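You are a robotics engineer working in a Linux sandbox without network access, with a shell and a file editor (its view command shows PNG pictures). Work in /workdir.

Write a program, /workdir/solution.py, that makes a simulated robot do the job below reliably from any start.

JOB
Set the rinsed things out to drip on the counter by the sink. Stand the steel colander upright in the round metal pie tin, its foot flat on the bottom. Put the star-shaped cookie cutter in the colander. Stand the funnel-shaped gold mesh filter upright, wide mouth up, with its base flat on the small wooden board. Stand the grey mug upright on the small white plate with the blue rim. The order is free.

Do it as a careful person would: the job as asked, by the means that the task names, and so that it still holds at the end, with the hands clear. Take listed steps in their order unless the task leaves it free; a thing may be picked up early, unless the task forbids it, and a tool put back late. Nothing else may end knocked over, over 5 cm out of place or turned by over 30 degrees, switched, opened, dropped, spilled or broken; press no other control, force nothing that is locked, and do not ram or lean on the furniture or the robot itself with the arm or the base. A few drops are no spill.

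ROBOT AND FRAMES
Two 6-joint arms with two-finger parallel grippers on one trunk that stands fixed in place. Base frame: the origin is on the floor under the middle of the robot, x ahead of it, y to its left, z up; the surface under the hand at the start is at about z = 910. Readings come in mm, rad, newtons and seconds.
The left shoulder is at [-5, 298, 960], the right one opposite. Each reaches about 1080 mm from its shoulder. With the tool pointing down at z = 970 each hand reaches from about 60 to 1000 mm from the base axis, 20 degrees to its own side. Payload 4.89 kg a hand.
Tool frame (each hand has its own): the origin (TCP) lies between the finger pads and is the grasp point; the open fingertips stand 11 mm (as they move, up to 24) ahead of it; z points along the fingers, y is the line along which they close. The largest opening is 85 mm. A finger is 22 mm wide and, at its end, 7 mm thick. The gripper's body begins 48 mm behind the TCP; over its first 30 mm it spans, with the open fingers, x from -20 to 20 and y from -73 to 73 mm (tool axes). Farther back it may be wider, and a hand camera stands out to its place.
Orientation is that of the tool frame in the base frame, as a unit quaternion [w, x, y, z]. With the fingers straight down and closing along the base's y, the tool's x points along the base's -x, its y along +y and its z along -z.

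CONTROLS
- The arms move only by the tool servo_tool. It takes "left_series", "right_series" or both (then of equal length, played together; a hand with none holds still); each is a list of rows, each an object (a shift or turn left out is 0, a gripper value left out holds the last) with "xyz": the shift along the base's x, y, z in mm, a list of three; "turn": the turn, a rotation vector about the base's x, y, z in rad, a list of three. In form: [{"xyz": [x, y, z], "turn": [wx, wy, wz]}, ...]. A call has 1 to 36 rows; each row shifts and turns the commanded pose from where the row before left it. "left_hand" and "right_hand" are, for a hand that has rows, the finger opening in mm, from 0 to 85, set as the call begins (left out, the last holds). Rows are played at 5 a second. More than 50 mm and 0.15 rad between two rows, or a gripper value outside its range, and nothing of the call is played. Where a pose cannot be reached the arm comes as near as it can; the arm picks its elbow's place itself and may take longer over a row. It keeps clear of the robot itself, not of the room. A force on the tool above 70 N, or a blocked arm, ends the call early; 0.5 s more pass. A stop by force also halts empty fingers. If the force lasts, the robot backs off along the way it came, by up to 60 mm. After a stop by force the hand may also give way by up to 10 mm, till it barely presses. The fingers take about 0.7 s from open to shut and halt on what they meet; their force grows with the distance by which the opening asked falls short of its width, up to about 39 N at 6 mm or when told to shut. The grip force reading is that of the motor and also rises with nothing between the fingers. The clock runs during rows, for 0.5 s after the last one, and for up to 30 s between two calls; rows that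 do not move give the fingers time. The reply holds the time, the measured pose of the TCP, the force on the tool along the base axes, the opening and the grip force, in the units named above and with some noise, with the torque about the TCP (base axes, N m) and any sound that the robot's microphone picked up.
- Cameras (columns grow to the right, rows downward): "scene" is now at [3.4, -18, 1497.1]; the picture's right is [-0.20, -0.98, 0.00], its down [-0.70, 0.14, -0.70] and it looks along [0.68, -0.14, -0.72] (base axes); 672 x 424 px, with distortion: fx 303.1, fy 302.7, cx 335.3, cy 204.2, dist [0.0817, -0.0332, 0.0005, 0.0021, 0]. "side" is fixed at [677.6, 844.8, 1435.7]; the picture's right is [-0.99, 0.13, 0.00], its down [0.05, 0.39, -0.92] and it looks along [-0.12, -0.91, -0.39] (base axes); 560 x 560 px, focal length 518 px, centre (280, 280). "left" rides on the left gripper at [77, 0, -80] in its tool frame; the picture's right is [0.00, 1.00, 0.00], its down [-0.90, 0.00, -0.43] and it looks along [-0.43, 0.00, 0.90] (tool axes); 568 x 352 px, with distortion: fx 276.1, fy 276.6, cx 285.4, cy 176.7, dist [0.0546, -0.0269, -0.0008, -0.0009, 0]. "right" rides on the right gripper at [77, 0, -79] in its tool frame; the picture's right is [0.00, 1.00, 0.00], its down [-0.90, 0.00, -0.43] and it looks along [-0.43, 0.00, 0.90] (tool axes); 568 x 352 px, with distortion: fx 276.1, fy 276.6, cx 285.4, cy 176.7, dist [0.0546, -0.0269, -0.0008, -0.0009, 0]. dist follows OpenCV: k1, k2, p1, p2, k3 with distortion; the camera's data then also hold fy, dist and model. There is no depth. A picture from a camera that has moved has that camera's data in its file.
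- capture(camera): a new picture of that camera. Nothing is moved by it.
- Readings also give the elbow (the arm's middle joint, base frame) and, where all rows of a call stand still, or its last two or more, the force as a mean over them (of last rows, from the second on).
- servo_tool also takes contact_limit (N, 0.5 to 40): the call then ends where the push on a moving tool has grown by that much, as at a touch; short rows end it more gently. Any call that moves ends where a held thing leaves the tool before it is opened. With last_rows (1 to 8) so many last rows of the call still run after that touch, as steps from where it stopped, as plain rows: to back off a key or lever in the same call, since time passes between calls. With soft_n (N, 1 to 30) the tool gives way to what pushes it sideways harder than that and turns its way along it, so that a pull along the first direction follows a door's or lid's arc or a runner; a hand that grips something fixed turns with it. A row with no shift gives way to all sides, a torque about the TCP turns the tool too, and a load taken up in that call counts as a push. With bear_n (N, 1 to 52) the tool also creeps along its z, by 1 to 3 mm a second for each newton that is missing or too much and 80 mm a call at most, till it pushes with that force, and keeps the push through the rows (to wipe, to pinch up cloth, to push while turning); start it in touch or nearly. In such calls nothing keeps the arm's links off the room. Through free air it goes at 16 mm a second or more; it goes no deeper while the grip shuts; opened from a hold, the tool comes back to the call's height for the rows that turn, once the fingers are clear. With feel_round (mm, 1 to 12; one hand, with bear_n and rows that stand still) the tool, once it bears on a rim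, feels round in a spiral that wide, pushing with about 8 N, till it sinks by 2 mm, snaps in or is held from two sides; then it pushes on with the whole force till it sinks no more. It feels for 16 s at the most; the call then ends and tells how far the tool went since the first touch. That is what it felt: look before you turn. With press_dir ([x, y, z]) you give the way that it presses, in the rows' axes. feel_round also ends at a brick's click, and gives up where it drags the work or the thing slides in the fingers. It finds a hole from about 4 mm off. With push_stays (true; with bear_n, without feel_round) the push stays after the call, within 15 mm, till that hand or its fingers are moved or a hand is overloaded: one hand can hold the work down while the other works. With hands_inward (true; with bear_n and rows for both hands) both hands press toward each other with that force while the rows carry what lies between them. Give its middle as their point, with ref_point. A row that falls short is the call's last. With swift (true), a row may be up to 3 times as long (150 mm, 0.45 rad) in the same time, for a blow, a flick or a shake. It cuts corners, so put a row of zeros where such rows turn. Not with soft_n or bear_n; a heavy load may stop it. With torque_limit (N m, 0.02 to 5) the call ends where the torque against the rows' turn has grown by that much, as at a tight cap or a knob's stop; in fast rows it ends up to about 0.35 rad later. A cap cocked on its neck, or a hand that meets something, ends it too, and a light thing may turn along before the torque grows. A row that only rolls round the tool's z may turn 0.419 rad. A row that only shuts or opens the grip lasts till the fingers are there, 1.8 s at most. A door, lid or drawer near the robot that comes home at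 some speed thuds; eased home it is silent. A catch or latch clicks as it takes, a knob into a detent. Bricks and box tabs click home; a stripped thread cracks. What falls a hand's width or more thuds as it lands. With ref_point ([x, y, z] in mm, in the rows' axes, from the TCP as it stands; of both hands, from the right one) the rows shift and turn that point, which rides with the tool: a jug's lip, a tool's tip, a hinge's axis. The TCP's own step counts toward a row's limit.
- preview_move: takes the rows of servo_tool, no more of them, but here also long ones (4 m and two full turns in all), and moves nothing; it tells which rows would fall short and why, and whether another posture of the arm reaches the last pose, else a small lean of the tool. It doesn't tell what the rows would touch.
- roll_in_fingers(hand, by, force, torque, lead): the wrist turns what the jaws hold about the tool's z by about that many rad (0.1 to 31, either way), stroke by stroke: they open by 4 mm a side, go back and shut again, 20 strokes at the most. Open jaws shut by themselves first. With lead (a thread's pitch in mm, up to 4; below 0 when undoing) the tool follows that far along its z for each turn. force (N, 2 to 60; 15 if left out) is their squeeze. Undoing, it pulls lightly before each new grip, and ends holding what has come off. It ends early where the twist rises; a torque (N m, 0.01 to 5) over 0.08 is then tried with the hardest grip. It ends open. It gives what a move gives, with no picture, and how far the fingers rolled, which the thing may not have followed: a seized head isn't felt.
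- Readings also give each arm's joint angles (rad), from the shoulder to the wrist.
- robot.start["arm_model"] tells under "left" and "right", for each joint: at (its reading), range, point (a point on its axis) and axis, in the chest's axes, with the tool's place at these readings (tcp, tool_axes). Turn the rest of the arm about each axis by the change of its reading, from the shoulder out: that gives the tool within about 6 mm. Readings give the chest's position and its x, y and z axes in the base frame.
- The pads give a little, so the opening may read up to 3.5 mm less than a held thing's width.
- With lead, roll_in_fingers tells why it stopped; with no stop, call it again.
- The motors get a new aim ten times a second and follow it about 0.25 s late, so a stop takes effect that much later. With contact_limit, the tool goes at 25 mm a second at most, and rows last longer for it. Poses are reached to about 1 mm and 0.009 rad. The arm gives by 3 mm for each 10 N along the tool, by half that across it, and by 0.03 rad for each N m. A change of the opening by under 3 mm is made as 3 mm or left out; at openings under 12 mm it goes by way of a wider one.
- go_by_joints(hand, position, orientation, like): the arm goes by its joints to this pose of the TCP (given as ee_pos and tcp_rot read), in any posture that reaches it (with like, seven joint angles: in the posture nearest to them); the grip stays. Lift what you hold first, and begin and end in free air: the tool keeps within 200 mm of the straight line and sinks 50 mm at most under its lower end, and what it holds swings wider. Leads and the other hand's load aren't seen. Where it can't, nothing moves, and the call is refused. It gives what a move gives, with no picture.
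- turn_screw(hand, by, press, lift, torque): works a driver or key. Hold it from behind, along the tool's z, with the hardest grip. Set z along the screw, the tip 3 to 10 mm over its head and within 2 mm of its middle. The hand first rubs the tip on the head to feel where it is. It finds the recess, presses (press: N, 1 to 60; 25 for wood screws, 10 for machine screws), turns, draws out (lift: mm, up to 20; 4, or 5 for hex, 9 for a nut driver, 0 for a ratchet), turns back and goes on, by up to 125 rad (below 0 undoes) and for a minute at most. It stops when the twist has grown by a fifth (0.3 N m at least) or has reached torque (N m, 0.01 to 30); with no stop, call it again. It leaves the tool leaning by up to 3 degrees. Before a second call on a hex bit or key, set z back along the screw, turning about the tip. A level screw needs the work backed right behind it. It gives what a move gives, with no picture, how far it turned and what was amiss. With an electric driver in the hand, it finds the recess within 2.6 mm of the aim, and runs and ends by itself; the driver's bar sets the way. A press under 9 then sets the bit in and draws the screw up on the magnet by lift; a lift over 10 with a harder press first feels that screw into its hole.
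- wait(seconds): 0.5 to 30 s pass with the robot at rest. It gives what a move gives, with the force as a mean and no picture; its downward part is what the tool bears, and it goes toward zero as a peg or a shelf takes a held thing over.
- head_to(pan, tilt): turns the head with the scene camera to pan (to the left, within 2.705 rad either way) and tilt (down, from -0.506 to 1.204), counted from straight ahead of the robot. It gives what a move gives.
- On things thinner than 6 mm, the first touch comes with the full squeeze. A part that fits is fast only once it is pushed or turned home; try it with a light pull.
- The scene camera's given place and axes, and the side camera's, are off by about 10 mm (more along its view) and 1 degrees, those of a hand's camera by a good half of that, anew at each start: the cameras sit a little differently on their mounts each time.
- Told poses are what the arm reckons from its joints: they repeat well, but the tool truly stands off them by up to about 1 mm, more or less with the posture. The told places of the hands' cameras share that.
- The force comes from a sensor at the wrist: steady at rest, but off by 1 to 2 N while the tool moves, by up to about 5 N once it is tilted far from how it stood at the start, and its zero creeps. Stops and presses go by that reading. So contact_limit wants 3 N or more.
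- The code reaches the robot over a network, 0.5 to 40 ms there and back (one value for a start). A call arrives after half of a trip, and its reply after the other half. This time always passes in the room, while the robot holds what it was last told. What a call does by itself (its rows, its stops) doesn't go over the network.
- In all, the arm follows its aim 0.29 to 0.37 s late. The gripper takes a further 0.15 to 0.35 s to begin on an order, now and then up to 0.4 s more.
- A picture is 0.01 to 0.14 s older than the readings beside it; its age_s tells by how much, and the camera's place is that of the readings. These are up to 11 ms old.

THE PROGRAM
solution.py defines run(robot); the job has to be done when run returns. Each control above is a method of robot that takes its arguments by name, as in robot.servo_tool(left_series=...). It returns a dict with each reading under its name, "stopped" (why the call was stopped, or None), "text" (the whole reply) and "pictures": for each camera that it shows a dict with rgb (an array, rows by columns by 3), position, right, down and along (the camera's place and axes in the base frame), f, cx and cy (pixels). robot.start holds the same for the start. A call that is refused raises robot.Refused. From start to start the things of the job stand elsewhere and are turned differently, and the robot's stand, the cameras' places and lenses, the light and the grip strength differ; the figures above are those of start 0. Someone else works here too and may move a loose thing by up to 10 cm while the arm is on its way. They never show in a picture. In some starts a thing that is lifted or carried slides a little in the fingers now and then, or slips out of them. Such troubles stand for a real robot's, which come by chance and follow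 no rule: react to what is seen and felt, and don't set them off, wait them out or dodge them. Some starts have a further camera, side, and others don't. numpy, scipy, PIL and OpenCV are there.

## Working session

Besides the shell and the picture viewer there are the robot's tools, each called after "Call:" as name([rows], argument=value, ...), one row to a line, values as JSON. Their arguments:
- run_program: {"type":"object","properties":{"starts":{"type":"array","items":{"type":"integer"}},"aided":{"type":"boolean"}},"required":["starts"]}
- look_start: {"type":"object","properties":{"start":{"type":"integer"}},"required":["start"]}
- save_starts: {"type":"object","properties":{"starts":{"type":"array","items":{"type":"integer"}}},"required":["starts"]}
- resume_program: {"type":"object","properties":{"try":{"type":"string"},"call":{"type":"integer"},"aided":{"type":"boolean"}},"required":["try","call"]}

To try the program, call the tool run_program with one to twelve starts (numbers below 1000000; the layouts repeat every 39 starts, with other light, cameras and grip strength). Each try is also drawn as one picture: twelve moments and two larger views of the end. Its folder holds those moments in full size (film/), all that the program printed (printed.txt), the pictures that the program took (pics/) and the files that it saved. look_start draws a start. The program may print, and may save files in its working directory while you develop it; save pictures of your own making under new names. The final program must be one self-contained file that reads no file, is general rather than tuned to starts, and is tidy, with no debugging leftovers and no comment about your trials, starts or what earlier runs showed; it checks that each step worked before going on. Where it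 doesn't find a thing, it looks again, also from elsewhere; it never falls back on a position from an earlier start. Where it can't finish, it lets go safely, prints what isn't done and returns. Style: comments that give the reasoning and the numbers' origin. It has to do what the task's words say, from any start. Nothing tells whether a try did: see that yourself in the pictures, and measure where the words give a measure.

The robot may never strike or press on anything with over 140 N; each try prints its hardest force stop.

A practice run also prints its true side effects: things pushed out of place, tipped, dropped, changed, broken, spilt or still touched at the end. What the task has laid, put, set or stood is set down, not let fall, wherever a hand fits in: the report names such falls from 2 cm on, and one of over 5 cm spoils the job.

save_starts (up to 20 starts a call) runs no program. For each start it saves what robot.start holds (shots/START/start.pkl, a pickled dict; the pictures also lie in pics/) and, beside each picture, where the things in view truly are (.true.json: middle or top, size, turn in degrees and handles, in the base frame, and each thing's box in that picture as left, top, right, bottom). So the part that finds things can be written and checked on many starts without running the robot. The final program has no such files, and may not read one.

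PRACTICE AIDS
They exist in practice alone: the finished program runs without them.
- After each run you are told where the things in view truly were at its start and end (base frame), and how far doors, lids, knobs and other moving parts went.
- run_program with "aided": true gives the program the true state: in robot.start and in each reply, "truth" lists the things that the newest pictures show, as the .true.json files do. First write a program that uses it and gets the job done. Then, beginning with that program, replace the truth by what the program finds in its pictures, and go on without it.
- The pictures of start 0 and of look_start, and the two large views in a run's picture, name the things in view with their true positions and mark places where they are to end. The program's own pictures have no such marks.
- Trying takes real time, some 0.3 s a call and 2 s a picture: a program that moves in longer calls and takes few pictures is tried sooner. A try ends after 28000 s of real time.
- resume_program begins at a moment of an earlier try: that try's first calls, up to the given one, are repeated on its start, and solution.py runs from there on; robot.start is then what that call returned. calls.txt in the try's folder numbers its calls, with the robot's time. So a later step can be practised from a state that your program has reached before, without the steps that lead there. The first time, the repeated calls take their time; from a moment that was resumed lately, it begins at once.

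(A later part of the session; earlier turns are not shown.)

```bash
cd /workdir && sed -n 1,420p solution.py
```

```text
"""Set the rinsed things out to drip.

The program finds the kitchen and the seven things by fitting their known
outlines to pictures, then moves four of them: it pinches each one, carries it
low and upright, sets it down by touch and looks at the result.

Units are mm, rad, N and s, in the robot's base frame unless a name says
otherwise.  The sizes of things and furniture were measured in pictures; where
they stand is found anew in every run.
"""
import contextlib
import itertools
from dataclasses import dataclass, field, replace
from functools import cached_property

import cv2
import numpy as np
from scipy import ndimage
from scipy.sparse.csgraph import dijkstra
from scipy.spatial.distance import cdist
from scipy.spatial.transform import Rotation

UP = np.array([0.0, 0.0, 1.0])
rad = np.radians


class Trouble(Exception):
    """A step did not work out; the message says what was seen or felt."""


class NoRoom(Trouble):
    """No clear way was found, so nothing was moved."""


class Stuck(Trouble):
    """Trying again will not help till something else has changed."""


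class Slipped(Trouble):
    """What was held has left the fingers."""


# ---------------------------------------------------------------- geometry

def unit(v):
    return v / np.maximum(np.linalg.norm(v, axis=-1, keepdims=True), 1e-9)


def dot(a, b):
    return (a * b).sum(-1)


def level(angle):
    """Level unit vector(s) that point this way."""
    return np.stack([np.cos(angle), np.sin(angle), np.zeros_like(angle, float)], -1)


def turn(vector):
    """Rotation matrices of rotation vectors, in any batch shape."""
    vector = np.asarray(vector, float)
    return Rotation.from_rotvec(vector.reshape(-1, 3)).as_matrix().reshape(vector.shape + (3,))


def yawed(angle):
    return turn(np.multiply.outer(angle, UP))


def turn_between(start, end):
    return Rotation.from_matrix(end @ start.T).as_rotvec()


def pose(place=(0, 0, 0), axes=np.eye(3)):
    """4 x 4 pose(s) from place(s) and axes."""
    place, axes = np.asarray(place, float), np.asarray(axes, float)
    out = np.zeros(np.broadcast_shapes(place.shape[:-1], axes.shape[:-2]) + (4, 4))
    out[..., :3, :3], out[..., :3, 3], out[..., 3, 3] = axes, place, 1
    return out


def apply(frame, points):
    """Points given in a frame, in its parent's axes; frames may come as a batch."""
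    return points @ np.swapaxes(frame[..., :3, :3], -1, -2) + frame[..., None, :3, 3]


def shifted(frame, by):
    return pose(frame[..., :3, 3] + by, frame[..., :3, :3])


def apart(a, b):
    """The distance and the angle between two poses."""
    return np.linalg.norm(a[:3, 3] - b[:3, 3]), np.linalg.norm(turn_between(a[:3, :3], b[:3, :3]))


def heading(frame):
    """How a frame is turned about the vertical, once it is righted the shortest way."""
    return np.arctan2(frame[1, 0] - frame[0, 1], frame[0, 0] + frame[1, 1])


def lean(frame):
    """Angle between a frame's z and the vertical."""
    return np.arccos(np.clip(frame[..., 2, 2], -1, 1))


inv = np.linalg.inv


# ---------------------------------------------------------------- the arms
# Lengths are read off robot.start["arm_model"]: the first axis stands at
# (60, +-420), the shoulder at z = 960; upper arm 425, forearm 392, then the
# wrist's steps of 134 (inward), 100 and 242 (to the TCP).

INWARD = {"left": -1.0, "right": 1.0}
# The joints are kept off the ends of their ranges, and off the stretched elbow and
# the flat wrist, where small steps of the tool need large steps of the joints.
JOINT_USE = np.array([[-1.7, 1.7], [-1.0, 1.7], [0.35, 2.6],
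                      [-0.9, 4.5], [0.45, 2.69], [-2.98, 2.98]])
# An idle arm waits folded before its own shoulder, fingers down, 200 mm over the counter.
PARKED = np.array([-0.25, -0.68, 2.07, 1.39, 1.571, 0.0])
FULL_OPEN = 85.0
PADS = 24                    # so many of a hand's balls, the first ones, cover its pads
# Those of the links' balls that cover the upper arm and the forearm, and how far
# the robot keeps its gripper from them.
OWN_ARM, OWN_GAP = np.r_[0:6, 18:31], np.repeat([50, 8], [6, 13])
CAMERA_PLACE = np.array([77.0, 0.0, -80.0])
CAMERA_AXES = np.array([[0, -0.903, -0.43], [1, 0, 0], [0, -0.43, 0.903]])


def shoulder(hand):
    return np.array([60.0, -420.0 * INWARD[hand], 960.0])


def joints_for(hand, tool):
    """Joint angles for tool pose(s), elbow up; an elbow angle of 0 means out of reach."""
    side, x, y, z = INWARD[hand], tool[..., :3, 0], tool[..., :3, 1], tool[..., :3, 2]
    wrist = tool[..., :3, 3] - 242 * z - shoulder(hand)
    radius = np.maximum(np.hypot(wrist[..., 0], wrist[..., 1]), 134)
    pan = np.arctan2(wrist[..., 1], wrist[..., 0]) - side * np.arcsin(134 / radius)
    ahead, across = level(pan), level(pan + np.pi / 2)
    step = unit(np.cross(z, across))
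    far, high = dot(wrist - 100 * step, ahead), (wrist - 100 * step)[..., 2]
    elbow = np.arccos(np.clip((far**2 + high**2 - 425**2 - 392**2) / (2 * 425 * 392), -1, 1))
    lift = np.arctan2(far, high) - np.arctan2(392 * np.sin(elbow), 425 + 392 * np.cos(elbow))
    pitch = lift + elbow - np.arctan2(-step[..., 2], dot(step, ahead))
    swing = np.arccos(np.clip(side * dot(z, across), -1, 1))
    roll = side * np.arctan2(dot(y, step), -dot(x, step))
    return np.stack([side * pan, lift, elbow, pitch, swing, roll], -1)


def arm_at(hand, joints):
    """Tool pose(s) and the links, as (from, to, radius, number of balls), at these angles."""
    side = INWARD[hand]
    pan, lift, elbow, pitch, swing, roll = (joints[..., i, None] for i in range(6))
    ahead, inward = level(side * pan[..., 0]), side * level(side * pan[..., 0] + np.pi / 2)
    base = shoulder(hand) + 0 * ahead
    knee = base + 425 * (np.sin(lift) * ahead + np.cos(lift) * UP)
    cuff = knee + 392 * (np.sin(lift + elbow) * ahead + np.cos(lift + elbow) * UP)
    dip = lift + elbow - pitch
    step = np.cos(dip) * ahead - np.sin(dip) * UP
    z = np.cos(swing) * inward - np.sin(swing) * (np.sin(dip) * ahead + np.cos(dip) * UP)
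    x = -np.cos(roll) * step + side * np.sin(roll) * np.cross(step, z)
    wrist = cuff + 134 * inward + 100 * step
    # Radii as seen in pictures of the arm, a little ample so that the balls
    # also cover the edges of the flat end caps.
    links = [(base + 138 * inward, knee + 138 * inward, 62, 6),
             (knee + 165 * inward, knee, 72, 3),
             (wrist - 128 * step, wrist - 50 * step, 54, 3),
             (wrist - 28 * z, wrist + 20 * z, 54, 2),
             (wrist + 55 * z, wrist + 140 * z, 44, 4),
             (knee, cuff, 50, 9),
             (cuff - 15 * inward, cuff + 134 * inward, 54, 4)]
    return pose(wrist + 242 * z, np.stack([x, np.cross(z, x), z], -1)), links


def fingertip(width):
    """How far the fingertips stand ahead of the TCP: 11 mm open, 24 shut, on 57.5 mm links."""
    return np.sqrt(57.5**2 - (width / 2 - 5.7)**2) - 33.0


def hand_balls(width):
    """Balls (x, y, z, radius) in the tool frame: PADS for the pads, then linkage and camera."""
    tip, half, shut = fingertip(width), width / 2, 1 - width / FULL_OPEN
    balls = [(x, s * (half + 4), tip - back, 4.5)
             for s in (-1, 1) for x in (-7.5, 0, 7.5) for back in (3.5, 13, 23, 33)]
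    for s, t in itertools.product((-1, 1), repeat=2):
        balls += [(5 * t, s * (half + 11), tip - 32, 7),
                  (14 * t, s * (half + 7.5), tip - 45, 6),
                  (6 * t, s * (half + 24), tip - 50, 10),
                  (9 * t, s * (half / 2 + 10), tip / 2 - 62, 13),
                  (4 * t, s * (half / 2 + 40), -63 + 17 * shut, 14),
                  (4 * t, s * (60 - 6 * shut), -86 + 20 * shut, 16)]
    balls += [(0, 0, -92, 40), (50, 0, -100, 16)]
    balls += [(x, y, z, 20) for x, z in ((74, -94), (92, -88)) for y in (-12, 12)]
    return np.array(balls, float)


def arm_balls(hand, joints, width):
    """Tool pose(s), and centres and radii of balls that cover the hand and then the arm."""
    tool, links = arm_at(hand, joints)
    gripper = hand_balls(width)
    centres, radii = [apply(tool, gripper[:, :3])], [gripper[:, 3]]
    for start, end, radius, count in links:
        centres.append(np.linspace(start, end, count, axis=-2))
        radii.append(np.full(count, radius))
    return tool, np.concatenate(centres, -2), np.concatenate(radii)


# ---------------------------------------------------------------- the kitchen and the things
# The kitchen's own frame lies on the floor under the counter's inner corner:
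# x toward the back wall, y along the counter toward the sink.

COUNTER, LEDGE = 910.0, 921.0       # heights of the counter and of the sink's ledge
SINK = (50, 588, 770, 1600)         # the ledge's outline: x from, to, y from, to
BASINS = (75, 475, 790, 1600)
WALL = 612.0                        # face of the backsplash


def box(x0, x1, y0, y1, z0, z1, origin=(0, 0, 0), angle=0.0, rounded=0.0):
    """(pose, half sizes, edge radius) of a box with these limits in a frame that may be turned."""
    low, high = np.array([x0, y0, z0], float), np.array([x1, y1, z1], float)
    return pose(origin, yawed(angle)) @ pose((low + high) / 2), (high - low) / 2, rounded


WORKTOPS = [box(0, 640, -640, 2200, 0, COUNTER), box(-750, 0, -640, 0, 0, COUNTER),
            box(*SINK, 800, LEDGE)]
FURNITURE = [
    box(WALL, 900, -640, 2200, 0, 2400),                          # wall with switches
    box(308, 640, -10, 716, 1303, 2200),                          # wall cabinet
    box(286, 640, -10, 700, 1330, 2200),                          # its doors
    box(255, 640, -10, 700, 1560, 2200),                          # their handles
    box(-20, 400, -430, 10, 1303, 2200, (310, -6, 0), rad(-45)),  # corner cabinet
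    box(-750, 30, -640, -285, 1303, 2200),                        # cabinets of the side wall
    box(-5, 340, -480, 8, COUNTER, 1186, (304, -14, 0), rad(-45)),  # microwave
    box(-45, 0, -480, -270, 940, 1170, (304, -14, 0), rad(-45)),  # its handle and dials
    box(565, 640, -50, 20, COUNTER, 1100),                        # its plug and lead
    box(555, 640, 740, 1700, 1120, 2200),                         # curtains
    box(488, 556, 998, 1360, LEDGE, 1008),                        # taps
    box(-20, 215, -18, 18, 1085, 1228, (523, 1174, 0), rad(-135)),  # spout
    box(-20, 20, -20, 20, LEDGE, 1100, (523, 1174, 0)),           # its foot
    box(-17, 17, -17, 17, 900, 1040, (522, 976, 0), rounded=16),  # sprayer
]
# The robot's mast with the head, and the deck that carries the arms (base frame).
TRUNK = [box(-150, 70, -95, 95, 0, 1600), box(-250, 200, -560, 560, 0, 800)]


def box_gap(frame, half, rounded, points):
    """Distance of points from a box, below 0 inside it."""
    out = np.abs((points - frame[:3, 3]) @ frame[:3, :3]) - half + rounded
    return np.linalg.norm(np.maximum(out, 0), axis=-1) + np.minimum(out.max(-1), 0) - rounded


def ring(radius, height, count=72, oval=0.0):
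    """Points round a level circle; with oval, so much longer along x and shorter along y."""
    angle = np.arange(count) * 2 * np.pi / count
    return level(angle) * [radius + oval, radius - oval, 0] + height * UP


def chain(corners, step):
    """Points at most a step apart along a line through these corners."""
    corners = np.asarray(corners, float)
    legs = [np.linspace(a, b, int(np.ceil(np.linalg.norm(b - a) / step)), endpoint=False)
            for a, b in zip(corners, corners[1:])]
    return np.vstack(legs + [corners[-1:]])


@dataclass(eq=False)
class Thing:
    """A loose thing.  Its frame lies in the middle of its foot, with x toward a handle."""
    name: str
    profile: list            # (radius, height) along the middle of its wall, out from the axis
    wall: float              # half the wall's thickness
    floor: float             # height of its inner bottom
    handles: np.ndarray = field(default_factory=lambda: np.empty((0, 3)))
    handle_radius: float = 0.0
    pose: np.ndarray = None
    # Its pose over the spot that it stands on.  Only the cutter may stay as it fell.
    rest: np.ndarray = field(default_factory=lambda: np.eye(4))

    @property
    def footing(self):
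        """The frame of the spot that it stands on."""
        return self.pose @ inv(self.rest)

    @property
    def place(self):
        return self.footing[:3, 3]

    @property
    def stance(self):
        """x, y, z of its foot, and its yaw."""
        return np.r_[self.place, heading(self.footing)]

    @property
    def radius(self):
        return max(r for r, _ in self.profile) + self.wall

    @property
    def height(self):
        return max(z for _, z in self.profile) + self.wall

    @property
    def side(self):
        """The profile from the foot's edge up."""
        return np.array(self.profile[2 if self.name == "colander" else 1:], float)

    @property
    def foot(self):
        return self.side[0, 0]

    def pose_at(self, stance):
        """Its pose(s) at stance(s)."""
        return pose(stance[..., :3], yawed(stance[..., 3])) @ self.rest

    def resting(self, axes):
        """Its pose with these axes when its lowest point is at the origin's level."""
        return pose((self.wall - (self.hull @ axes[2]).min()) * UP, axes)

    def encloses(self, points):
        """Whether points in its own frame are inside its wall, were that to go on upward."""
        radii, heights = self.side.T
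        return (np.hypot(points[..., 0], points[..., 1])
                < np.interp(points[..., 2], heights, radii, left=0) - 1)

    def hides(self, points, eye, brim=3):
        """Whether its own wall, up to a brim, lies between points and an eye, all in its own frame."""
        step = self.radius / 25
        rays = points + step * np.arange(3, 70)[:, None, None] * unit(eye - points)
        inside = self.encloses(rays)
        walled = (rays[..., 2] < self.height - brim) & ((rays[..., 2] > 1) | (self.floor > 0))
        return ((inside[1:] != inside[:-1]) & walled[1:] & walled[:-1]).any(0)

    def covers(self, places, radius=None):
        """Whether places lie over the thing, or within this radius of its axis."""
        return np.linalg.norm((places - self.place)[..., :2], axis=-1) < (radius or self.radius)

    @cached_property
    def hull(self):
        """Points on its wall, 18 mm apart at most, in its own frame."""
        return np.vstack([ring(r, z, int(r / 2.8) + 4) for r, z in chain(self.profile[1:], 18)])

    @cached_property
    def balls(self):
        """Centres and radii of balls along its wall and handles."""
        return (np.vstack([self.hull, self.handles]),
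                np.r_[[self.wall] * len(self.hull), [self.handle_radius] * len(self.handles)])

    def body_gap(self, local):
        """Distance of points in its own frame from its wall."""
        flat = np.stack([np.hypot(local[:, 0], local[:, 1]), local[:, 2]], -1)[:, None]
        corners = np.array(self.profile, float)
        start, leg = corners[:-1], np.diff(corners, axis=0)
        along = np.clip(dot(flat - start, leg) / dot(leg, leg), 0, 1)
        return np.linalg.norm(flat - start - along[..., None] * leg, axis=-1).min(-1) - self.wall

    def gap(self, points):
        """Distance of points (n x 3) from the thing."""
        local = apply(inv(self.pose), points)
        gap = self.body_gap(local)
        for centre in self.handles:
            gap = np.minimum(gap, np.linalg.norm(local - centre, axis=-1) - self.handle_radius)
        return gap


def star(height):
    """The corners of the cutter's wall, once round, from a point on its x."""
    radii = np.where(np.arange(11) % 2, 14.0, 29.5)
    return level(np.arange(11) * np.pi / 5) * radii[:, None] + height * UP


class Cutter(Thing):
    """The five-pointed star; for gaps it counts as a lidded round box."""

    @cached_property
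    def hull(self):
        return np.vstack([star(1), star(19)])

    def encloses(self, points):
        point, notch = star(0)[:2]
        folded = np.abs((np.arctan2(points[..., 1], points[..., 0]) + rad(36)) % rad(72) - rad(36))
        inward = np.cross(UP, notch - point)
        return np.hypot(points[..., 0], points[..., 1]) * (level(folded) @ inward) > point @ inward


class Board(Thing):
    """The wooden board, 120 x 240 x 12."""
    HALF = np.array([60.0, 120.0, 6.0])

    @property
    def hull(self):
        return np.array(list(itertools.product((-1, 1), (-1, 1), (0, 2)))) * self.HALF

    def covers(self, places, radius=None):
        return (np.abs((places - self.place) @ self.pose[:3, :2]) < self.HALF[:2]).all(-1)

    def body_gap(self, local):
        return box_gap(pose(6 * UP), self.HALF, 0, local)


# The middle lines of the handles.
COLANDER_LOOP = np.array([(111, -36, 120), (140, -31, 121), (147.5, -22, 121),
                          (147.5, 22, 121), (140, 31, 121), (111, 36, 120)], float)
MUG_LOOP = np.array([(39, 0, 80.2), (54, 0, 81), (63, 0, 78.3), (69.4, 0, 69), (69.6, 0, 43),
                     (65.5, 0, 32.5), (57, 0, 27.5), (39, 0, 22.5)])


def make_things():
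    loop = chain(COLANDER_LOOP, 14)
    things = [
        Thing("colander", [(0, 21), (54, 21), (60, 1.5), (54, 21.1), (76, 37), (92, 58),
                           (103, 84), (113, 121), (118.5, 123.5)], 1.5, 22.5,
              np.vstack([loop, -loop * [1, 1, -1]]), 5.0),
        Thing("pie tin", [(0, 2.3), (70, 2.3), (90, 16), (108, 31.5)], 2.3, 4.6),
        Cutter("cutter", [(0, 19), (29.5, 19), (29.5, 1)], 1.0, 0.0),
        Thing("filter", [(0, 1), (22, 1), (54.5, 68)], 1.0, 2.0),
        Board("board", [(0, 6), (128, 6)], 6.0, 12.0),
        Thing("mug", [(0, 2), (36, 2), (37.7, 93)], 2.0, 6.0, chain(MUG_LOOP, 14), 7.5),
        Thing("plate", [(0, 4), (50, 4), (84, 13.5)], 3.5, 7.6),
    ]
    return {thing.name: thing for thing in things}
```

Call:
run_program(starts=[80,82,83,84,85,86,87,88,89,90,91,92])

```text
start 80: the program ran to its end; ended at 257 s after 148 calls; force stops 0; side effects: none; picture: runs/023_start80/film.png
truly, at the start (base frame, mm): mesh filter cone middle [873.0, -148.0, 945.0], turned -88.0 degrees; small board middle [779.0, -408.0, 916.0], turned 12.0 degrees; colander middle [488.0, 68.0, 972.0], turned -3.0 degrees; pie tin middle [505.0, -341.0, 927.0], turned 14.0 degrees; star cookie cutter middle [592.0, -545.0, 920.0], turned -148.0 degrees; grey mug middle [894.0, 222.0, 969.0], turned 110.0 degrees; side plate middle [802.0, 43.0, 918.0], turned -92.0 degrees
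truly, at the end (base frame, mm): mesh filter cone middle [783.0, -407.0, 957.0], turned -103.0 degrees; small board middle [779.0, -408.0, 916.0], turned 12.0 degrees; colander middle [505.0, -341.0, 976.0], turned 0.0 degrees; pie tin middle [505.0, -341.0, 927.0], turned 14.0 degrees; star cookie cutter middle [504.0, -343.0, 946.0], turned -131.0 degrees; grey mug middle [797.0, 59.0, 965.0], turned 110.0 degrees; side plate middle [802.0, 43.0, 918.0], turned -92.0 degrees; dishwasher dial middle [372.0, -385.0, 762.0], turned to -0.0 degrees (shut 0.0, open 210.0)
truly, parts that move: dishwasher dial turns from 0 (shut) to 210 (open) degrees: -0 at the start, -0 to -0 on the way, -0 at the end; faucet spout turns from 0 (shut) to 95 (open) degrees: 0 at the start, 0 to 0 on the way, 0 at the end; cold tap turns from 0 (shut) to 80 (open) degrees: 0 at the start, 0 to 0 on the way, 0 at the end; hot tap turns from 0 (shut) to 80 (open) degrees: 0 at the start, 0 to 0 on the way, 0 at the end; sink light switch turns from -18 (shut) to 18 (open) degrees: -18 at the start, -18 to -18 on the way, -18 at the end; disposal switch turns from -18 (shut) to 18 (open) degrees: -18 at the start, -18 to -18 on the way, -18 at the end; dishwasher start button slides from 0 (shut) to 2 (open) mm: -0 at the start, -0 to -0 on the way, -0 at the end; microwave door turns from 0 (shut) to 100 (open) degrees: 0 at the start, 0 to 0 on the way, 0 at the end
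the mug is not seen where it should be; looking again

start 82: the program ran to its end; ended at 231 s after 129 calls; force stops 0; side effects: none; picture: runs/023_start82/film.png
truly, at the start (base frame, mm): mesh filter cone middle [765.0, -266.0, 945.0], turned -85.0 degrees; small board middle [833.0, -549.0, 916.0], turned -166.0 degrees; colander middle [483.0, -63.0, 972.0], turned -170.0 degrees; pie tin middle [517.0, -398.0, 927.0], turned 67.0 degrees; star cookie cutter middle [435.0, -596.0, 920.0], turned -151.0 degrees; grey mug middle [844.0, 167.0, 969.0], turned 110.0 degrees; side plate middle [798.0, -97.0, 918.0], turned -11.0 degrees
truly, at the end (base frame, mm): mesh filter cone middle [834.0, -547.0, 957.0], turned -83.0 degrees; small board middle [833.0, -549.0, 916.0], turned -166.0 degrees; colander middle [517.0, -398.0, 976.0], turned -172.0 degrees; pie tin middle [517.0, -398.0, 927.0], turned 68.0 degrees; star cookie cutter middle [516.0, -400.0, 946.0], turned -154.0 degrees; grey mug middle [788.0, -86.0, 965.0], turned 127.0 degrees; side plate middle [798.0, -97.0, 918.0], turned -11.0 degrees; dishwasher dial middle [322.0, -435.0, 762.0], turned to 0.0 degrees (shut 0.0, open 210.0)
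truly, parts that move: dishwasher dial turns from 0 (shut) to 210 (open) degrees: 0 at the start, 0 to 0 on the way, 0 at the end; faucet spout turns from 0 (shut) to 95 (open) degrees: 0 at the start, 0 to 0 on the way, 0 at the end; cold tap turns from 0 (shut) to 80 (open) degrees: 0 at the start, 0 to 0 on the way, 0 at the end; sink light switch turns from -18 (shut) to 18 (open) degrees: -18 at the start, -18 to -18 on the way, -18 at the end; disposal switch turns from -18 (shut) to 18 (open) degrees: -18 at the start, -18 to -18 on the way, -18 at the end; dishwasher start button slides from 0 (shut) to 2 (open) mm: -0 at the start, -0 to -0 on the way, -0 at the end; microwave door turns from 0 (shut) to 100 (open) degrees: 0 at the start, 0 to 0 on the way, 0 at the end; microwave power dial turns from 0 (shut) to 180 (open) degrees: 180 at the start, 180 to 180 on the way, 180 at the end

start 83: the program ran to its end; ended at 372 s after 189 calls; force stops 0; side effects: none; picture: runs/023_start83/film.png
truly, at the start (base frame, mm): mesh filter cone middle [750.0, -220.0, 945.0], turned -90.0 degrees; small board middle [790.0, -460.0, 916.0], turned 97.0 degrees; colander middle [502.0, -53.0, 972.0], turned 118.0 degrees; pie tin middle [459.0, -478.0, 927.0], turned -175.0 degrees; star cookie cutter middle [862.0, -588.0, 920.0], turned 19.0 degrees; grey mug middle [894.0, 181.0, 969.0], turned 110.0 degrees; side plate middle [871.0, -53.0, 918.0], turned -178.0 degrees
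truly, at the end (base frame, mm): mesh filter cone middle [790.0, -460.0, 957.0], turned -90.0 degrees; small board middle [790.0, -460.0, 916.0], turned 97.0 degrees; colander middle [460.0, -478.0, 976.0], turned 118.0 degrees; pie tin middle [459.0, -478.0, 927.0], turned -175.0 degrees; star cookie cutter middle [469.0, -461.0, 946.0], turned 7.0 degrees; grey mug middle [864.0, -36.0, 965.0], turned 109.0 degrees; side plate middle [871.0, -53.0, 918.0], turned -178.0 degrees; dishwasher dial middle [372.0, -435.0, 762.0], turned to -0.0 degrees (shut 0.0, open 210.0)
truly, parts that move: dishwasher dial turns from 0 (shut) to 210 (open) degrees: -0 at the start, -0 to -0 on the way, -0 at the end; faucet spout turns from 0 (shut) to 95 (open) degrees: 0 at the start, 0 to 0 on the way, 0 at the end; cold tap turns from 0 (shut) to 80 (open) degrees: 0 at the start, 0 to 0 on the way, 0 at the end; hot tap turns from 0 (shut) to 80 (open) degrees: 0 at the start, 0 to 0 on the way, 0 at the end; sink light switch turns from -18 (shut) to 18 (open) degrees: -18 at the start, -18 to -18 on the way, -18 at the end; disposal switch turns from -18 (shut) to 18 (open) degrees: -18 at the start, -18 to -18 on the way, -18 at the end; dishwasher start button slides from 0 (shut) to 2 (open) mm: -0 at the start, -0 to -0 on the way, -0 at the end; microwave door turns from 0 (shut) to 100 (open) degrees: 0 at the start, 0 to 0 on the way, 0 at the end
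what the right hand held has slipped out; looking again
the colander has shifted in the fingers, and it is not plain how; looking again

start 84: the program ran to its end; ended at 221 s after 128 calls; force stops 0; side effects: none; picture: runs/023_start84/film.png
truly, at the start (base frame, mm): mesh filter cone middle [750.0, -170.0, 945.0], turned -90.0 degrees; small board middle [820.0, -362.0, 916.0], turned -60.0 degrees; colander middle [500.0, -35.0, 972.0], turned 110.0 degrees; pie tin middle [525.0, -362.0, 927.0], turned 14.0 degrees; star cookie cutter middle [640.0, -533.0, 920.0], turned -90.0 degrees; grey mug middle [895.0, 280.0, 969.0], turned -140.0 degrees; side plate middle [789.0, 33.0, 918.0], turned -112.0 degrees
truly, at the end (base frame, mm): mesh filter cone middle [821.0, -363.0, 957.0], turned -90.0 degrees; small board middle [820.0, -362.0, 916.0], turned -60.0 degrees; colander middle [524.0, -361.0, 976.0], turned 113.0 degrees; pie tin middle [525.0, -362.0, 927.0], turned 14.0 degrees; star cookie cutter middle [527.0, -362.0, 946.0], turned -26.0 degrees; grey mug middle [773.0, 25.0, 965.0], turned -155.0 degrees; side plate middle [789.0, 33.0, 918.0], turned -112.0 degrees; dishwasher dial middle [372.0, -385.0, 762.0], turned to -0.0 degrees (shut 0.0, open 210.0)
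truly, parts that move: dishwasher dial turns from 0 (shut) to 210 (open) degrees: -0 at the start, -0 to -0 on the way, -0 at the end; faucet spout turns from 0 (shut) to 95 (open) degrees: 0 at the start, 0 to 0 on the way, 0 at the end; cold tap turns from 0 (shut) to 80 (open) degrees: 0 at the start, 0 to 0 on the way, 0 at the end; hot tap turns from 0 (shut) to 80 (open) degrees: 0 at the start, 0 to 0 on the way, 0 at the end; sink light switch turns from -18 (shut) to 18 (open) degrees: -18 at the start, -18 to -18 on the way, -18 at the end; disposal switch turns from -18 (shut) to 18 (open) degrees: -18 at the start, -18 to -18 on the way, -18 at the end; dishwasher start button slides from 0 (shut) to 2 (open) mm: -0 at the start, -0 to -0 on the way, -0 at the end; microwave door turns from 0 (shut) to 100 (open) degrees: 0 at the start, 0 to 0 on the way, 0 at the end

start 85: the program ran to its end; ended at 235 s after 128 calls; force stops 0; side effects: none; picture: runs/023_start85/film.png
truly, at the start (base frame, mm): mesh filter cone middle [771.0, -570.0, 945.0], turned -80.0 degrees; small board middle [700.0, -770.0, 916.0], turned 0.0 degrees; colander middle [464.0, -466.0, 972.0], turned 171.0 degrees; pie tin middle [490.0, -770.0, 927.0], turned -90.0 degrees; star cookie cutter middle [686.0, -949.0, 920.0], turned -161.0 degrees; grey mug middle [845.0, -104.0, 969.0], turned -180.0 degrees; side plate middle [820.0, -331.0, 918.0], turned 77.0 degrees; faucet spout middle [789.0, 111.0, 1135.0], turned to 0.0 degrees (shut 0.0, open 95.0)
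truly, at the end (base frame, mm): mesh filter cone middle [700.0, -771.0, 957.0], turned -127.0 degrees; small board middle [700.0, -770.0, 916.0], turned 0.0 degrees; colander middle [488.0, -769.0, 976.0], turned 168.0 degrees; pie tin middle [490.0, -770.0, 927.0], turned -90.0 degrees; star cookie cutter middle [485.0, -771.0, 946.0], turned -165.0 degrees; grey mug middle [804.0, -323.0, 965.0], turned 151.0 degrees; side plate middle [820.0, -331.0, 918.0], turned 77.0 degrees; dishwasher start button middle [331.0, -400.0, 775.0], slid to -0.0 (shut 0.0, open 2.0); round griddle middle [596.0, 391.0, 866.0], turned -90.0 degrees
truly, parts that move: faucet spout turns from 0 (shut) to 95 (open) degrees: 0 at the start, 0 to 0 on the way, 0 at the end; cold tap turns from 0 (shut) to 80 (open) degrees: 0 at the start, 0 to 0 on the way, 0 at the end; sink light switch turns from -18 (shut) to 18 (open) degrees: -18 at the start, -18 to -18 on the way, -18 at the end; disposal switch turns from -18 (shut) to 18 (open) degrees: -18 at the start, -18 to -18 on the way, -18 at the end; microwave door turns from 0 (shut) to 100 (open) degrees: 0 at the start, 0 to 0 on the way, 0 at the end; microwave power dial turns from 0 (shut) to 180 (open) degrees: 180 at the start, 180 to 180 on the way, 180 at the end; microwave timer dial turns from 0 (shut) to 300 (open) degrees: 0 at the start, 0 to 0 on the way, 0 at the end; hot tap turns from 0 (shut) to 80 (open) degrees: 0 at the start, 0 to 0 on the way, 0 at the end

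start 86: the program ran to its end; ended at 222 s after 125 calls; force stops 0; side effects: none; picture: runs/023_start86/film.png
truly, at the start (base frame, mm): mesh filter cone middle [762.0, -161.0, 945.0], turned -2.0 degrees; small board middle [743.0, -375.0, 916.0], turned -60.0 degrees; colander middle [465.0, 43.0, 972.0], turned -96.0 degrees; pie tin middle [424.0, -275.0, 927.0], turned 86.0 degrees; star cookie cutter middle [679.0, -546.0, 920.0], turned -85.0 degrees; grey mug middle [827.0, 207.0, 969.0], turned -95.0 degrees; side plate middle [787.0, 21.0, 918.0], turned 163.0 degrees
truly, at the end (base frame, mm): mesh filter cone middle [742.0, -372.0, 957.0], turned -6.0 degrees; small board middle [743.0, -375.0, 916.0], turned -60.0 degrees; colander middle [425.0, -276.0, 976.0], turned -94.0 degrees; pie tin middle [424.0, -275.0, 927.0], turned 86.0 degrees; star cookie cutter middle [427.0, -279.0, 946.0], turned -52.0 degrees; grey mug middle [785.0, 3.0, 965.0], turned -95.0 degrees; side plate middle [787.0, 21.0, 918.0], turned 163.0 degrees; dishwasher dial middle [322.0, -385.0, 762.0], turned to -0.0 degrees (shut 0.0, open 210.0)
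truly, parts that move: dishwasher dial turns from 0 (shut) to 210 (open) degrees: -0 at the start, -0 to -0 on the way, -0 at the end; faucet spout turns from 0 (shut) to 95 (open) degrees: 0 at the start, 0 to 0 on the way, 0 at the end; cold tap turns from 0 (shut) to 80 (open) degrees: 0 at the start, 0 to 0 on the way, 0 at the end; hot tap turns from 0 (shut) to 80 (open) degrees: 0 at the start, 0 to 0 on the way, 0 at the end; sink light switch turns from -18 (shut) to 18 (open) degrees: -18 at the start, -18 to -18 on the way, -18 at the end; disposal switch turns from -18 (shut) to 18 (open) degrees: -18 at the start, -18 to -18 on the way, -18 at the end; dishwasher start button slides from 0 (shut) to 2 (open) mm: -0 at the start, -0 to -0 on the way, -0 at the end; microwave door turns from 0 (shut) to 100 (open) degrees: 0 at the start, 0 to 0 on the way, 0 at the end
the cutter is not seen where it should be; looking again

start 87: the program ran to its end; ended at 238 s after 126 calls; force stops 0; side effects: none; picture: runs/023_start87/film.png
truly, at the start (base frame, mm): mesh filter cone middle [693.0, -173.0, 945.0], turned 180.0 degrees; small board middle [707.0, -368.0, 916.0], turned -8.0 degrees; colander middle [426.0, -17.0, 972.0], turned 101.0 degrees; pie tin middle [357.0, -382.0, 927.0], turned -91.0 degrees; star cookie cutter middle [617.0, -547.0, 920.0], turned -87.0 degrees; grey mug middle [791.0, 250.0, 969.0], turned 178.0 degrees; side plate middle [744.0, 13.0, 918.0], turned -31.0 degrees; microwave door middle [463.0, -754.0, 1051.0], turned to 0.0 degrees (shut 0.0, open 100.0); glass cabinet right door middle [574.0, -421.0, 1677.0], turned to 0.0 degrees (shut 0.0, open 105.0)
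truly, at the end (base frame, mm): mesh filter cone middle [708.0, -370.0, 957.0], turned -178.0 degrees; small board middle [707.0, -368.0, 916.0], turned -8.0 degrees; colander middle [359.0, -385.0, 976.0], turned 84.0 degrees; pie tin middle [357.0, -382.0, 927.0], turned -91.0 degrees; star cookie cutter middle [615.0, -603.0, 920.0], turned -88.0 degrees; grey mug middle [727.0, 13.0, 965.0], turned 174.0 degrees; side plate middle [744.0, 13.0, 918.0], turned -31.0 degrees; dishwasher dial middle [272.0, -385.0, 762.0], turned to -0.0 degrees (shut 0.0, open 210.0); microwave door middle [463.0, -754.0, 1051.0], turned to 0.0 degrees (shut 0.0, open 100.0)
truly, parts that move: microwave door turns from 0 (shut) to 100 (open) degrees: 0 at the start, 0 to 0 on the way, 0 at the end; glass cabinet right door turns from 0 (shut) to 105 (open) degrees: 0 at the start, 0 to 0 on the way, 0 at the end; dishwasher dial turns from 0 (shut) to 210 (open) degrees: -0 at the start, -0 to -0 on the way, -0 at the end; faucet spout turns from 0 (shut) to 95 (open) degrees: 0 at the start, 0 to 0 on the way, 0 at the end; cold tap turns from 0 (shut) to 80 (open) degrees: 0 at the start, 0 to 0 on the way, 0 at the end; hot tap turns from 0 (shut) to 80 (open) degrees: 0 at the start, 0 to 0 on the way, 0 at the end; sink light switch turns from -18 (shut) to 18 (open) degrees: -18 at the start, -18 to -18 on the way, -18 at the end; disposal switch turns from -18 (shut) to 18 (open) degrees: -18 at the start, -18 to -18 on the way, -18 at the end
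the cutter is not seen where it should be; looking again
no hand has room to take the cutter to the colander; it has to wait
no hand has room to take the cutter to the colander; it has to wait
no hand has room to take the cutter to the colander; it has to wait
no hand has room to take the cutter to the colander; it has to wait
not done: the cutter is not known to be on the colander

start 88: the program ran to its end; ended at 220 s after 130 calls; force stops 0; side effects: none; picture: runs/023_start88/film.png
truly, at the start (base frame, mm): mesh filter cone middle [724.0, -178.0, 945.0], turned 140.0 degrees; small board middle [770.0, -341.0, 916.0], turned -90.0 degrees; colander middle [448.0, -104.0, 972.0], turned -79.0 degrees; pie tin middle [428.0, -459.0, 927.0], turned 174.0 degrees; star cookie cutter middle [662.0, -546.0, 920.0], turned 48.0 degrees; grey mug middle [844.0, 239.0, 969.0], turned 110.0 degrees; side plate middle [811.0, 36.0, 918.0], turned -11.0 degrees
truly, at the end (base frame, mm): mesh filter cone middle [771.0, -339.0, 957.0], turned 139.0 degrees; small board middle [770.0, -341.0, 916.0], turned -90.0 degrees; colander middle [427.0, -459.0, 976.0], turned -68.0 degrees; pie tin middle [428.0, -459.0, 927.0], turned 174.0 degrees; star cookie cutter middle [432.0, -456.0, 946.0], turned 54.0 degrees; grey mug middle [806.0, 52.0, 965.0], turned 106.0 degrees; side plate middle [811.0, 36.0, 918.0], turned -11.0 degrees; dishwasher dial middle [322.0, -385.0, 762.0], turned to -0.0 degrees (shut 0.0, open 210.0)
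truly, parts that move: dishwasher dial turns from 0 (shut) to 210 (open) degrees: -0 at the start, -0 to -0 on the way, -0 at the end; faucet spout turns from 0 (shut) to 95 (open) degrees: 0 at the start, 0 to 0 on the way, 0 at the end; cold tap turns from 0 (shut) to 80 (open) degrees: 0 at the start, 0 to 0 on the way, 0 at the end; sink light switch turns from -18 (shut) to 18 (open) degrees: -18 at the start, -18 to -18 on the way, -18 at the end; disposal switch turns from -18 (shut) to 18 (open) degrees: -18 at the start, -18 to -18 on the way, -18 at the end; dishwasher start button slides from 0 (shut) to 2 (open) mm: -0 at the start, -0 to -0 on the way, -0 at the end; microwave door turns from 0 (shut) to 100 (open) degrees: 0 at the start, 0 to 0 on the way, 0 at the end; microwave turntable turns from 0 (shut) to 90 (open) degrees: 0 at the start, 0 to 0 on the way, 0 at the end

start 89: the program ran to its end; ended at 271 s after 149 calls; force stops 0; side effects: none; picture: runs/023_start89/film.png
truly, at the start (base frame, mm): mesh filter cone middle [773.0, -221.0, 945.0], turned -100.0 degrees; small board middle [802.0, -411.0, 916.0], turned -92.0 degrees; colander middle [542.0, -124.0, 972.0], turned -95.0 degrees; pie tin middle [427.0, -536.0, 927.0], turned 86.0 degrees; star cookie cutter middle [775.0, -529.0, 920.0], turned -64.0 degrees; grey mug middle [844.0, 247.0, 969.0], turned 110.0 degrees; side plate middle [815.0, 33.0, 918.0], turned 13.0 degrees
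truly, at the end (base frame, mm): mesh filter cone middle [798.0, -411.0, 957.0], turned -97.0 degrees; small board middle [802.0, -411.0, 916.0], turned -92.0 degrees; colander middle [427.0, -535.0, 976.0], turned -92.0 degrees; pie tin middle [427.0, -536.0, 927.0], turned 86.0 degrees; star cookie cutter middle [428.0, -537.0, 946.0], turned -65.0 degrees; grey mug middle [807.0, 50.0, 965.0], turned 113.0 degrees; side plate middle [815.0, 33.0, 918.0], turned 13.0 degrees; dishwasher dial middle [322.0, -385.0, 762.0], turned to -0.0 degrees (shut 0.0, open 210.0)
truly, parts that move: dishwasher dial turns from 0 (shut) to 210 (open) degrees: -0 at the start, -0 to -0 on the way, -0 at the end; faucet spout turns from 0 (shut) to 95 (open) degrees: 0 at the start, 0 to 0 on the way, 0 at the end; cold tap turns from 0 (shut) to 80 (open) degrees: 0 at the start, 0 to 0 on the way, 0 at the end; hot tap turns from 0 (shut) to 80 (open) degrees: 0 at the start, 0 to 0 on the way, 0 at the end; sink light switch turns from -18 (shut) to 18 (open) degrees: -18 at the start, -18 to -18 on the way, -18 at the end; disposal switch turns from -18 (shut) to 18 (open) degrees: -18 at the start, -18 to -18 on the way, -18 at the end; dishwasher start button slides from 0 (shut) to 2 (open) mm: -0 at the start, -0 to -0 on the way, -0 at the end; microwave door turns from 0 (shut) to 100 (open) degrees: 0 at the start, 0 to 0 on the way, 0 at the end

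start 90: the program ran to its end; ended at 226 s after 130 calls; force stops 0; side effects: none; picture: runs/023_start90/film.png
truly, at the start (base frame, mm): mesh filter cone middle [719.0, -152.0, 945.0], turned -8.0 degrees; small board middle [701.0, -446.0, 916.0], turned -89.0 degrees; colander middle [454.0, -87.0, 972.0], turned 176.0 degrees; pie tin middle [407.0, -359.0, 927.0], turned -6.0 degrees; star cookie cutter middle [511.0, -552.0, 920.0], turned -111.0 degrees; grey mug middle [844.0, 233.0, 969.0], turned 110.0 degrees; side plate middle [737.0, 44.0, 918.0], turned 11.0 degrees
truly, at the end (base frame, mm): mesh filter cone middle [700.0, -444.0, 957.0], turned -5.0 degrees; small board middle [701.0, -446.0, 916.0], turned -89.0 degrees; colander middle [408.0, -360.0, 976.0], turned -179.0 degrees; pie tin middle [407.0, -359.0, 927.0], turned -6.0 degrees; star cookie cutter middle [406.0, -363.0, 946.0], turned -105.0 degrees; grey mug middle [730.0, 60.0, 965.0], turned 111.0 degrees; side plate middle [737.0, 44.0, 918.0], turned 11.0 degrees; dishwasher dial middle [322.0, -385.0, 762.0], turned to 0.0 degrees (shut 0.0, open 210.0)
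truly, parts that move: dishwasher dial turns from 0 (shut) to 210 (open) degrees: 0 at the start, 0 to 0 on the way, 0 at the end; faucet spout turns from 0 (shut) to 95 (open) degrees: 0 at the start, 0 to 0 on the way, 0 at the end; cold tap turns from 0 (shut) to 80 (open) degrees: 0 at the start, 0 to 0 on the way, 0 at the end; hot tap turns from 0 (shut) to 80 (open) degrees: 0 at the start, 0 to 0 on the way, 0 at the end; sink light switch turns from -18 (shut) to 18 (open) degrees: -18 at the start, -18 to -18 on the way, -18 at the end; disposal switch turns from -18 (shut) to 18 (open) degrees: -18 at the start, -18 to -18 on the way, -18 at the end; dishwasher start button slides from 0 (shut) to 2 (open) mm: -0 at the start, -0 to -0 on the way, -0 at the end; microwave door turns from 0 (shut) to 100 (open) degrees: 0 at the start, 0 to 0 on the way, 0 at the end

start 91: the program ran to its end; ended at 215 s after 131 calls; force stops 0; side effects: none; picture: runs/023_start91/film.png
truly, at the start (base frame, mm): mesh filter cone middle [700.0, -220.0, 945.0], turned -90.0 degrees; small board middle [831.0, -525.0, 916.0], turned -177.0 degrees; colander middle [448.0, -42.0, 972.0], turned -94.0 degrees; pie tin middle [489.0, -477.0, 927.0], turned 177.0 degrees; star cookie cutter middle [676.0, -593.0, 920.0], turned -151.0 degrees; grey mug middle [844.0, 181.0, 969.0], turned 110.0 degrees; side plate middle [753.0, -28.0, 918.0], turned 24.0 degrees
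truly, at the end (base frame, mm): mesh filter cone middle [827.0, -526.0, 957.0], turned -60.0 degrees; small board middle [831.0, -525.0, 916.0], turned -177.0 degrees; colander middle [489.0, -479.0, 976.0], turned -90.0 degrees; pie tin middle [489.0, -477.0, 927.0], turned 177.0 degrees; star cookie cutter middle [488.0, -482.0, 946.0], turned -145.0 degrees; grey mug middle [747.0, -12.0, 965.0], turned 110.0 degrees; side plate middle [753.0, -28.0, 918.0], turned 24.0 degrees; dishwasher dial middle [322.0, -435.0, 762.0], turned to 0.0 degrees (shut 0.0, open 210.0)
truly, parts that move: dishwasher dial turns from 0 (shut) to 210 (open) degrees: 0 at the start, 0 to 0 on the way, 0 at the end; faucet spout turns from 0 (shut) to 95 (open) degrees: 0 at the start, 0 to 0 on the way, 0 at the end; cold tap turns from 0 (shut) to 80 (open) degrees: 0 at the start, 0 to 0 on the way, 0 at the end; hot tap turns from 0 (shut) to 80 (open) degrees: 0 at the start, 0 to 0 on the way, 0 at the end; sink light switch turns from -18 (shut) to 18 (open) degrees: -18 at the start, -18 to -18 on the way, -18 at the end; disposal switch turns from -18 (shut) to 18 (open) degrees: -18 at the start, -18 to -18 on the way, -18 at the end; dishwasher start button slides from 0 (shut) to 2 (open) mm: -0 at the start, -0 to -0 on the way, -0 at the end; microwave door turns from 0 (shut) to 100 (open) degrees: 0 at the start, 0 to 0 on the way, 0 at the end

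start 92: the program ran to its end; ended at 217 s after 125 calls; force stops 0; side effects: none; picture: runs/023_start92/film.png
truly, at the start (base frame, mm): mesh filter cone middle [792.0, -301.0, 945.0], turned -97.0 degrees; small board middle [817.0, -566.0, 916.0], turned -78.0 degrees; colander middle [526.0, -138.0, 972.0], turned -83.0 degrees; pie tin middle [540.0, -520.0, 927.0], turned -90.0 degrees; star cookie cutter middle [440.0, -690.0, 920.0], turned -166.0 degrees; grey mug middle [898.0, 106.0, 969.0], turned 80.0 degrees; side plate middle [795.0, -102.0, 918.0], turned 71.0 degrees
truly, at the end (base frame, mm): mesh filter cone middle [819.0, -564.0, 957.0], turned -98.0 degrees; small board middle [817.0, -566.0, 916.0], turned -78.0 degrees; colander middle [540.0, -522.0, 976.0], turned -80.0 degrees; pie tin middle [540.0, -520.0, 927.0], turned -90.0 degrees; star cookie cutter middle [539.0, -522.0, 946.0], turned -164.0 degrees; grey mug middle [798.0, -86.0, 965.0], turned 80.0 degrees; side plate middle [795.0, -102.0, 918.0], turned 71.0 degrees; dishwasher start button middle [381.0, -150.0, 775.0], slid to -0.0 (shut 0.0, open 2.0); dishwasher dial middle [372.0, -535.0, 762.0], turned to 0.0 degrees (shut 0.0, open 210.0)
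truly, parts that move: dishwasher start button slides from 0 (shut) to 2 (open) mm: -0 at the start, -0 to -0 on the way, -0 at the end; dishwasher dial turns from 0 (shut) to 210 (open) degrees: 0 at the start, 0 to 0 on the way, 0 at the end; faucet spout turns from 0 (shut) to 95 (open) degrees: 0 at the start, 0 to 0 on the way, 0 at the end; cold tap turns from 0 (shut) to 80 (open) degrees: 0 at the start, 0 to 0 on the way, 0 at the end; hot tap turns from 0 (shut) to 80 (open) degrees: 0 at the start, 0 to 0 on the way, 0 at the end; sink light switch turns from -18 (shut) to 18 (open) degrees: -18 at the start, -18 to -18 on the way, -18 at the end; disposal switch turns from -18 (shut) to 18 (open) degrees: -18 at the start, -18 to -18 on the way, -18 at the end; microwave door turns from 0 (shut) to 100 (open) degrees: 0 at the start, 0 to 0 on the way, 0 at the end
```

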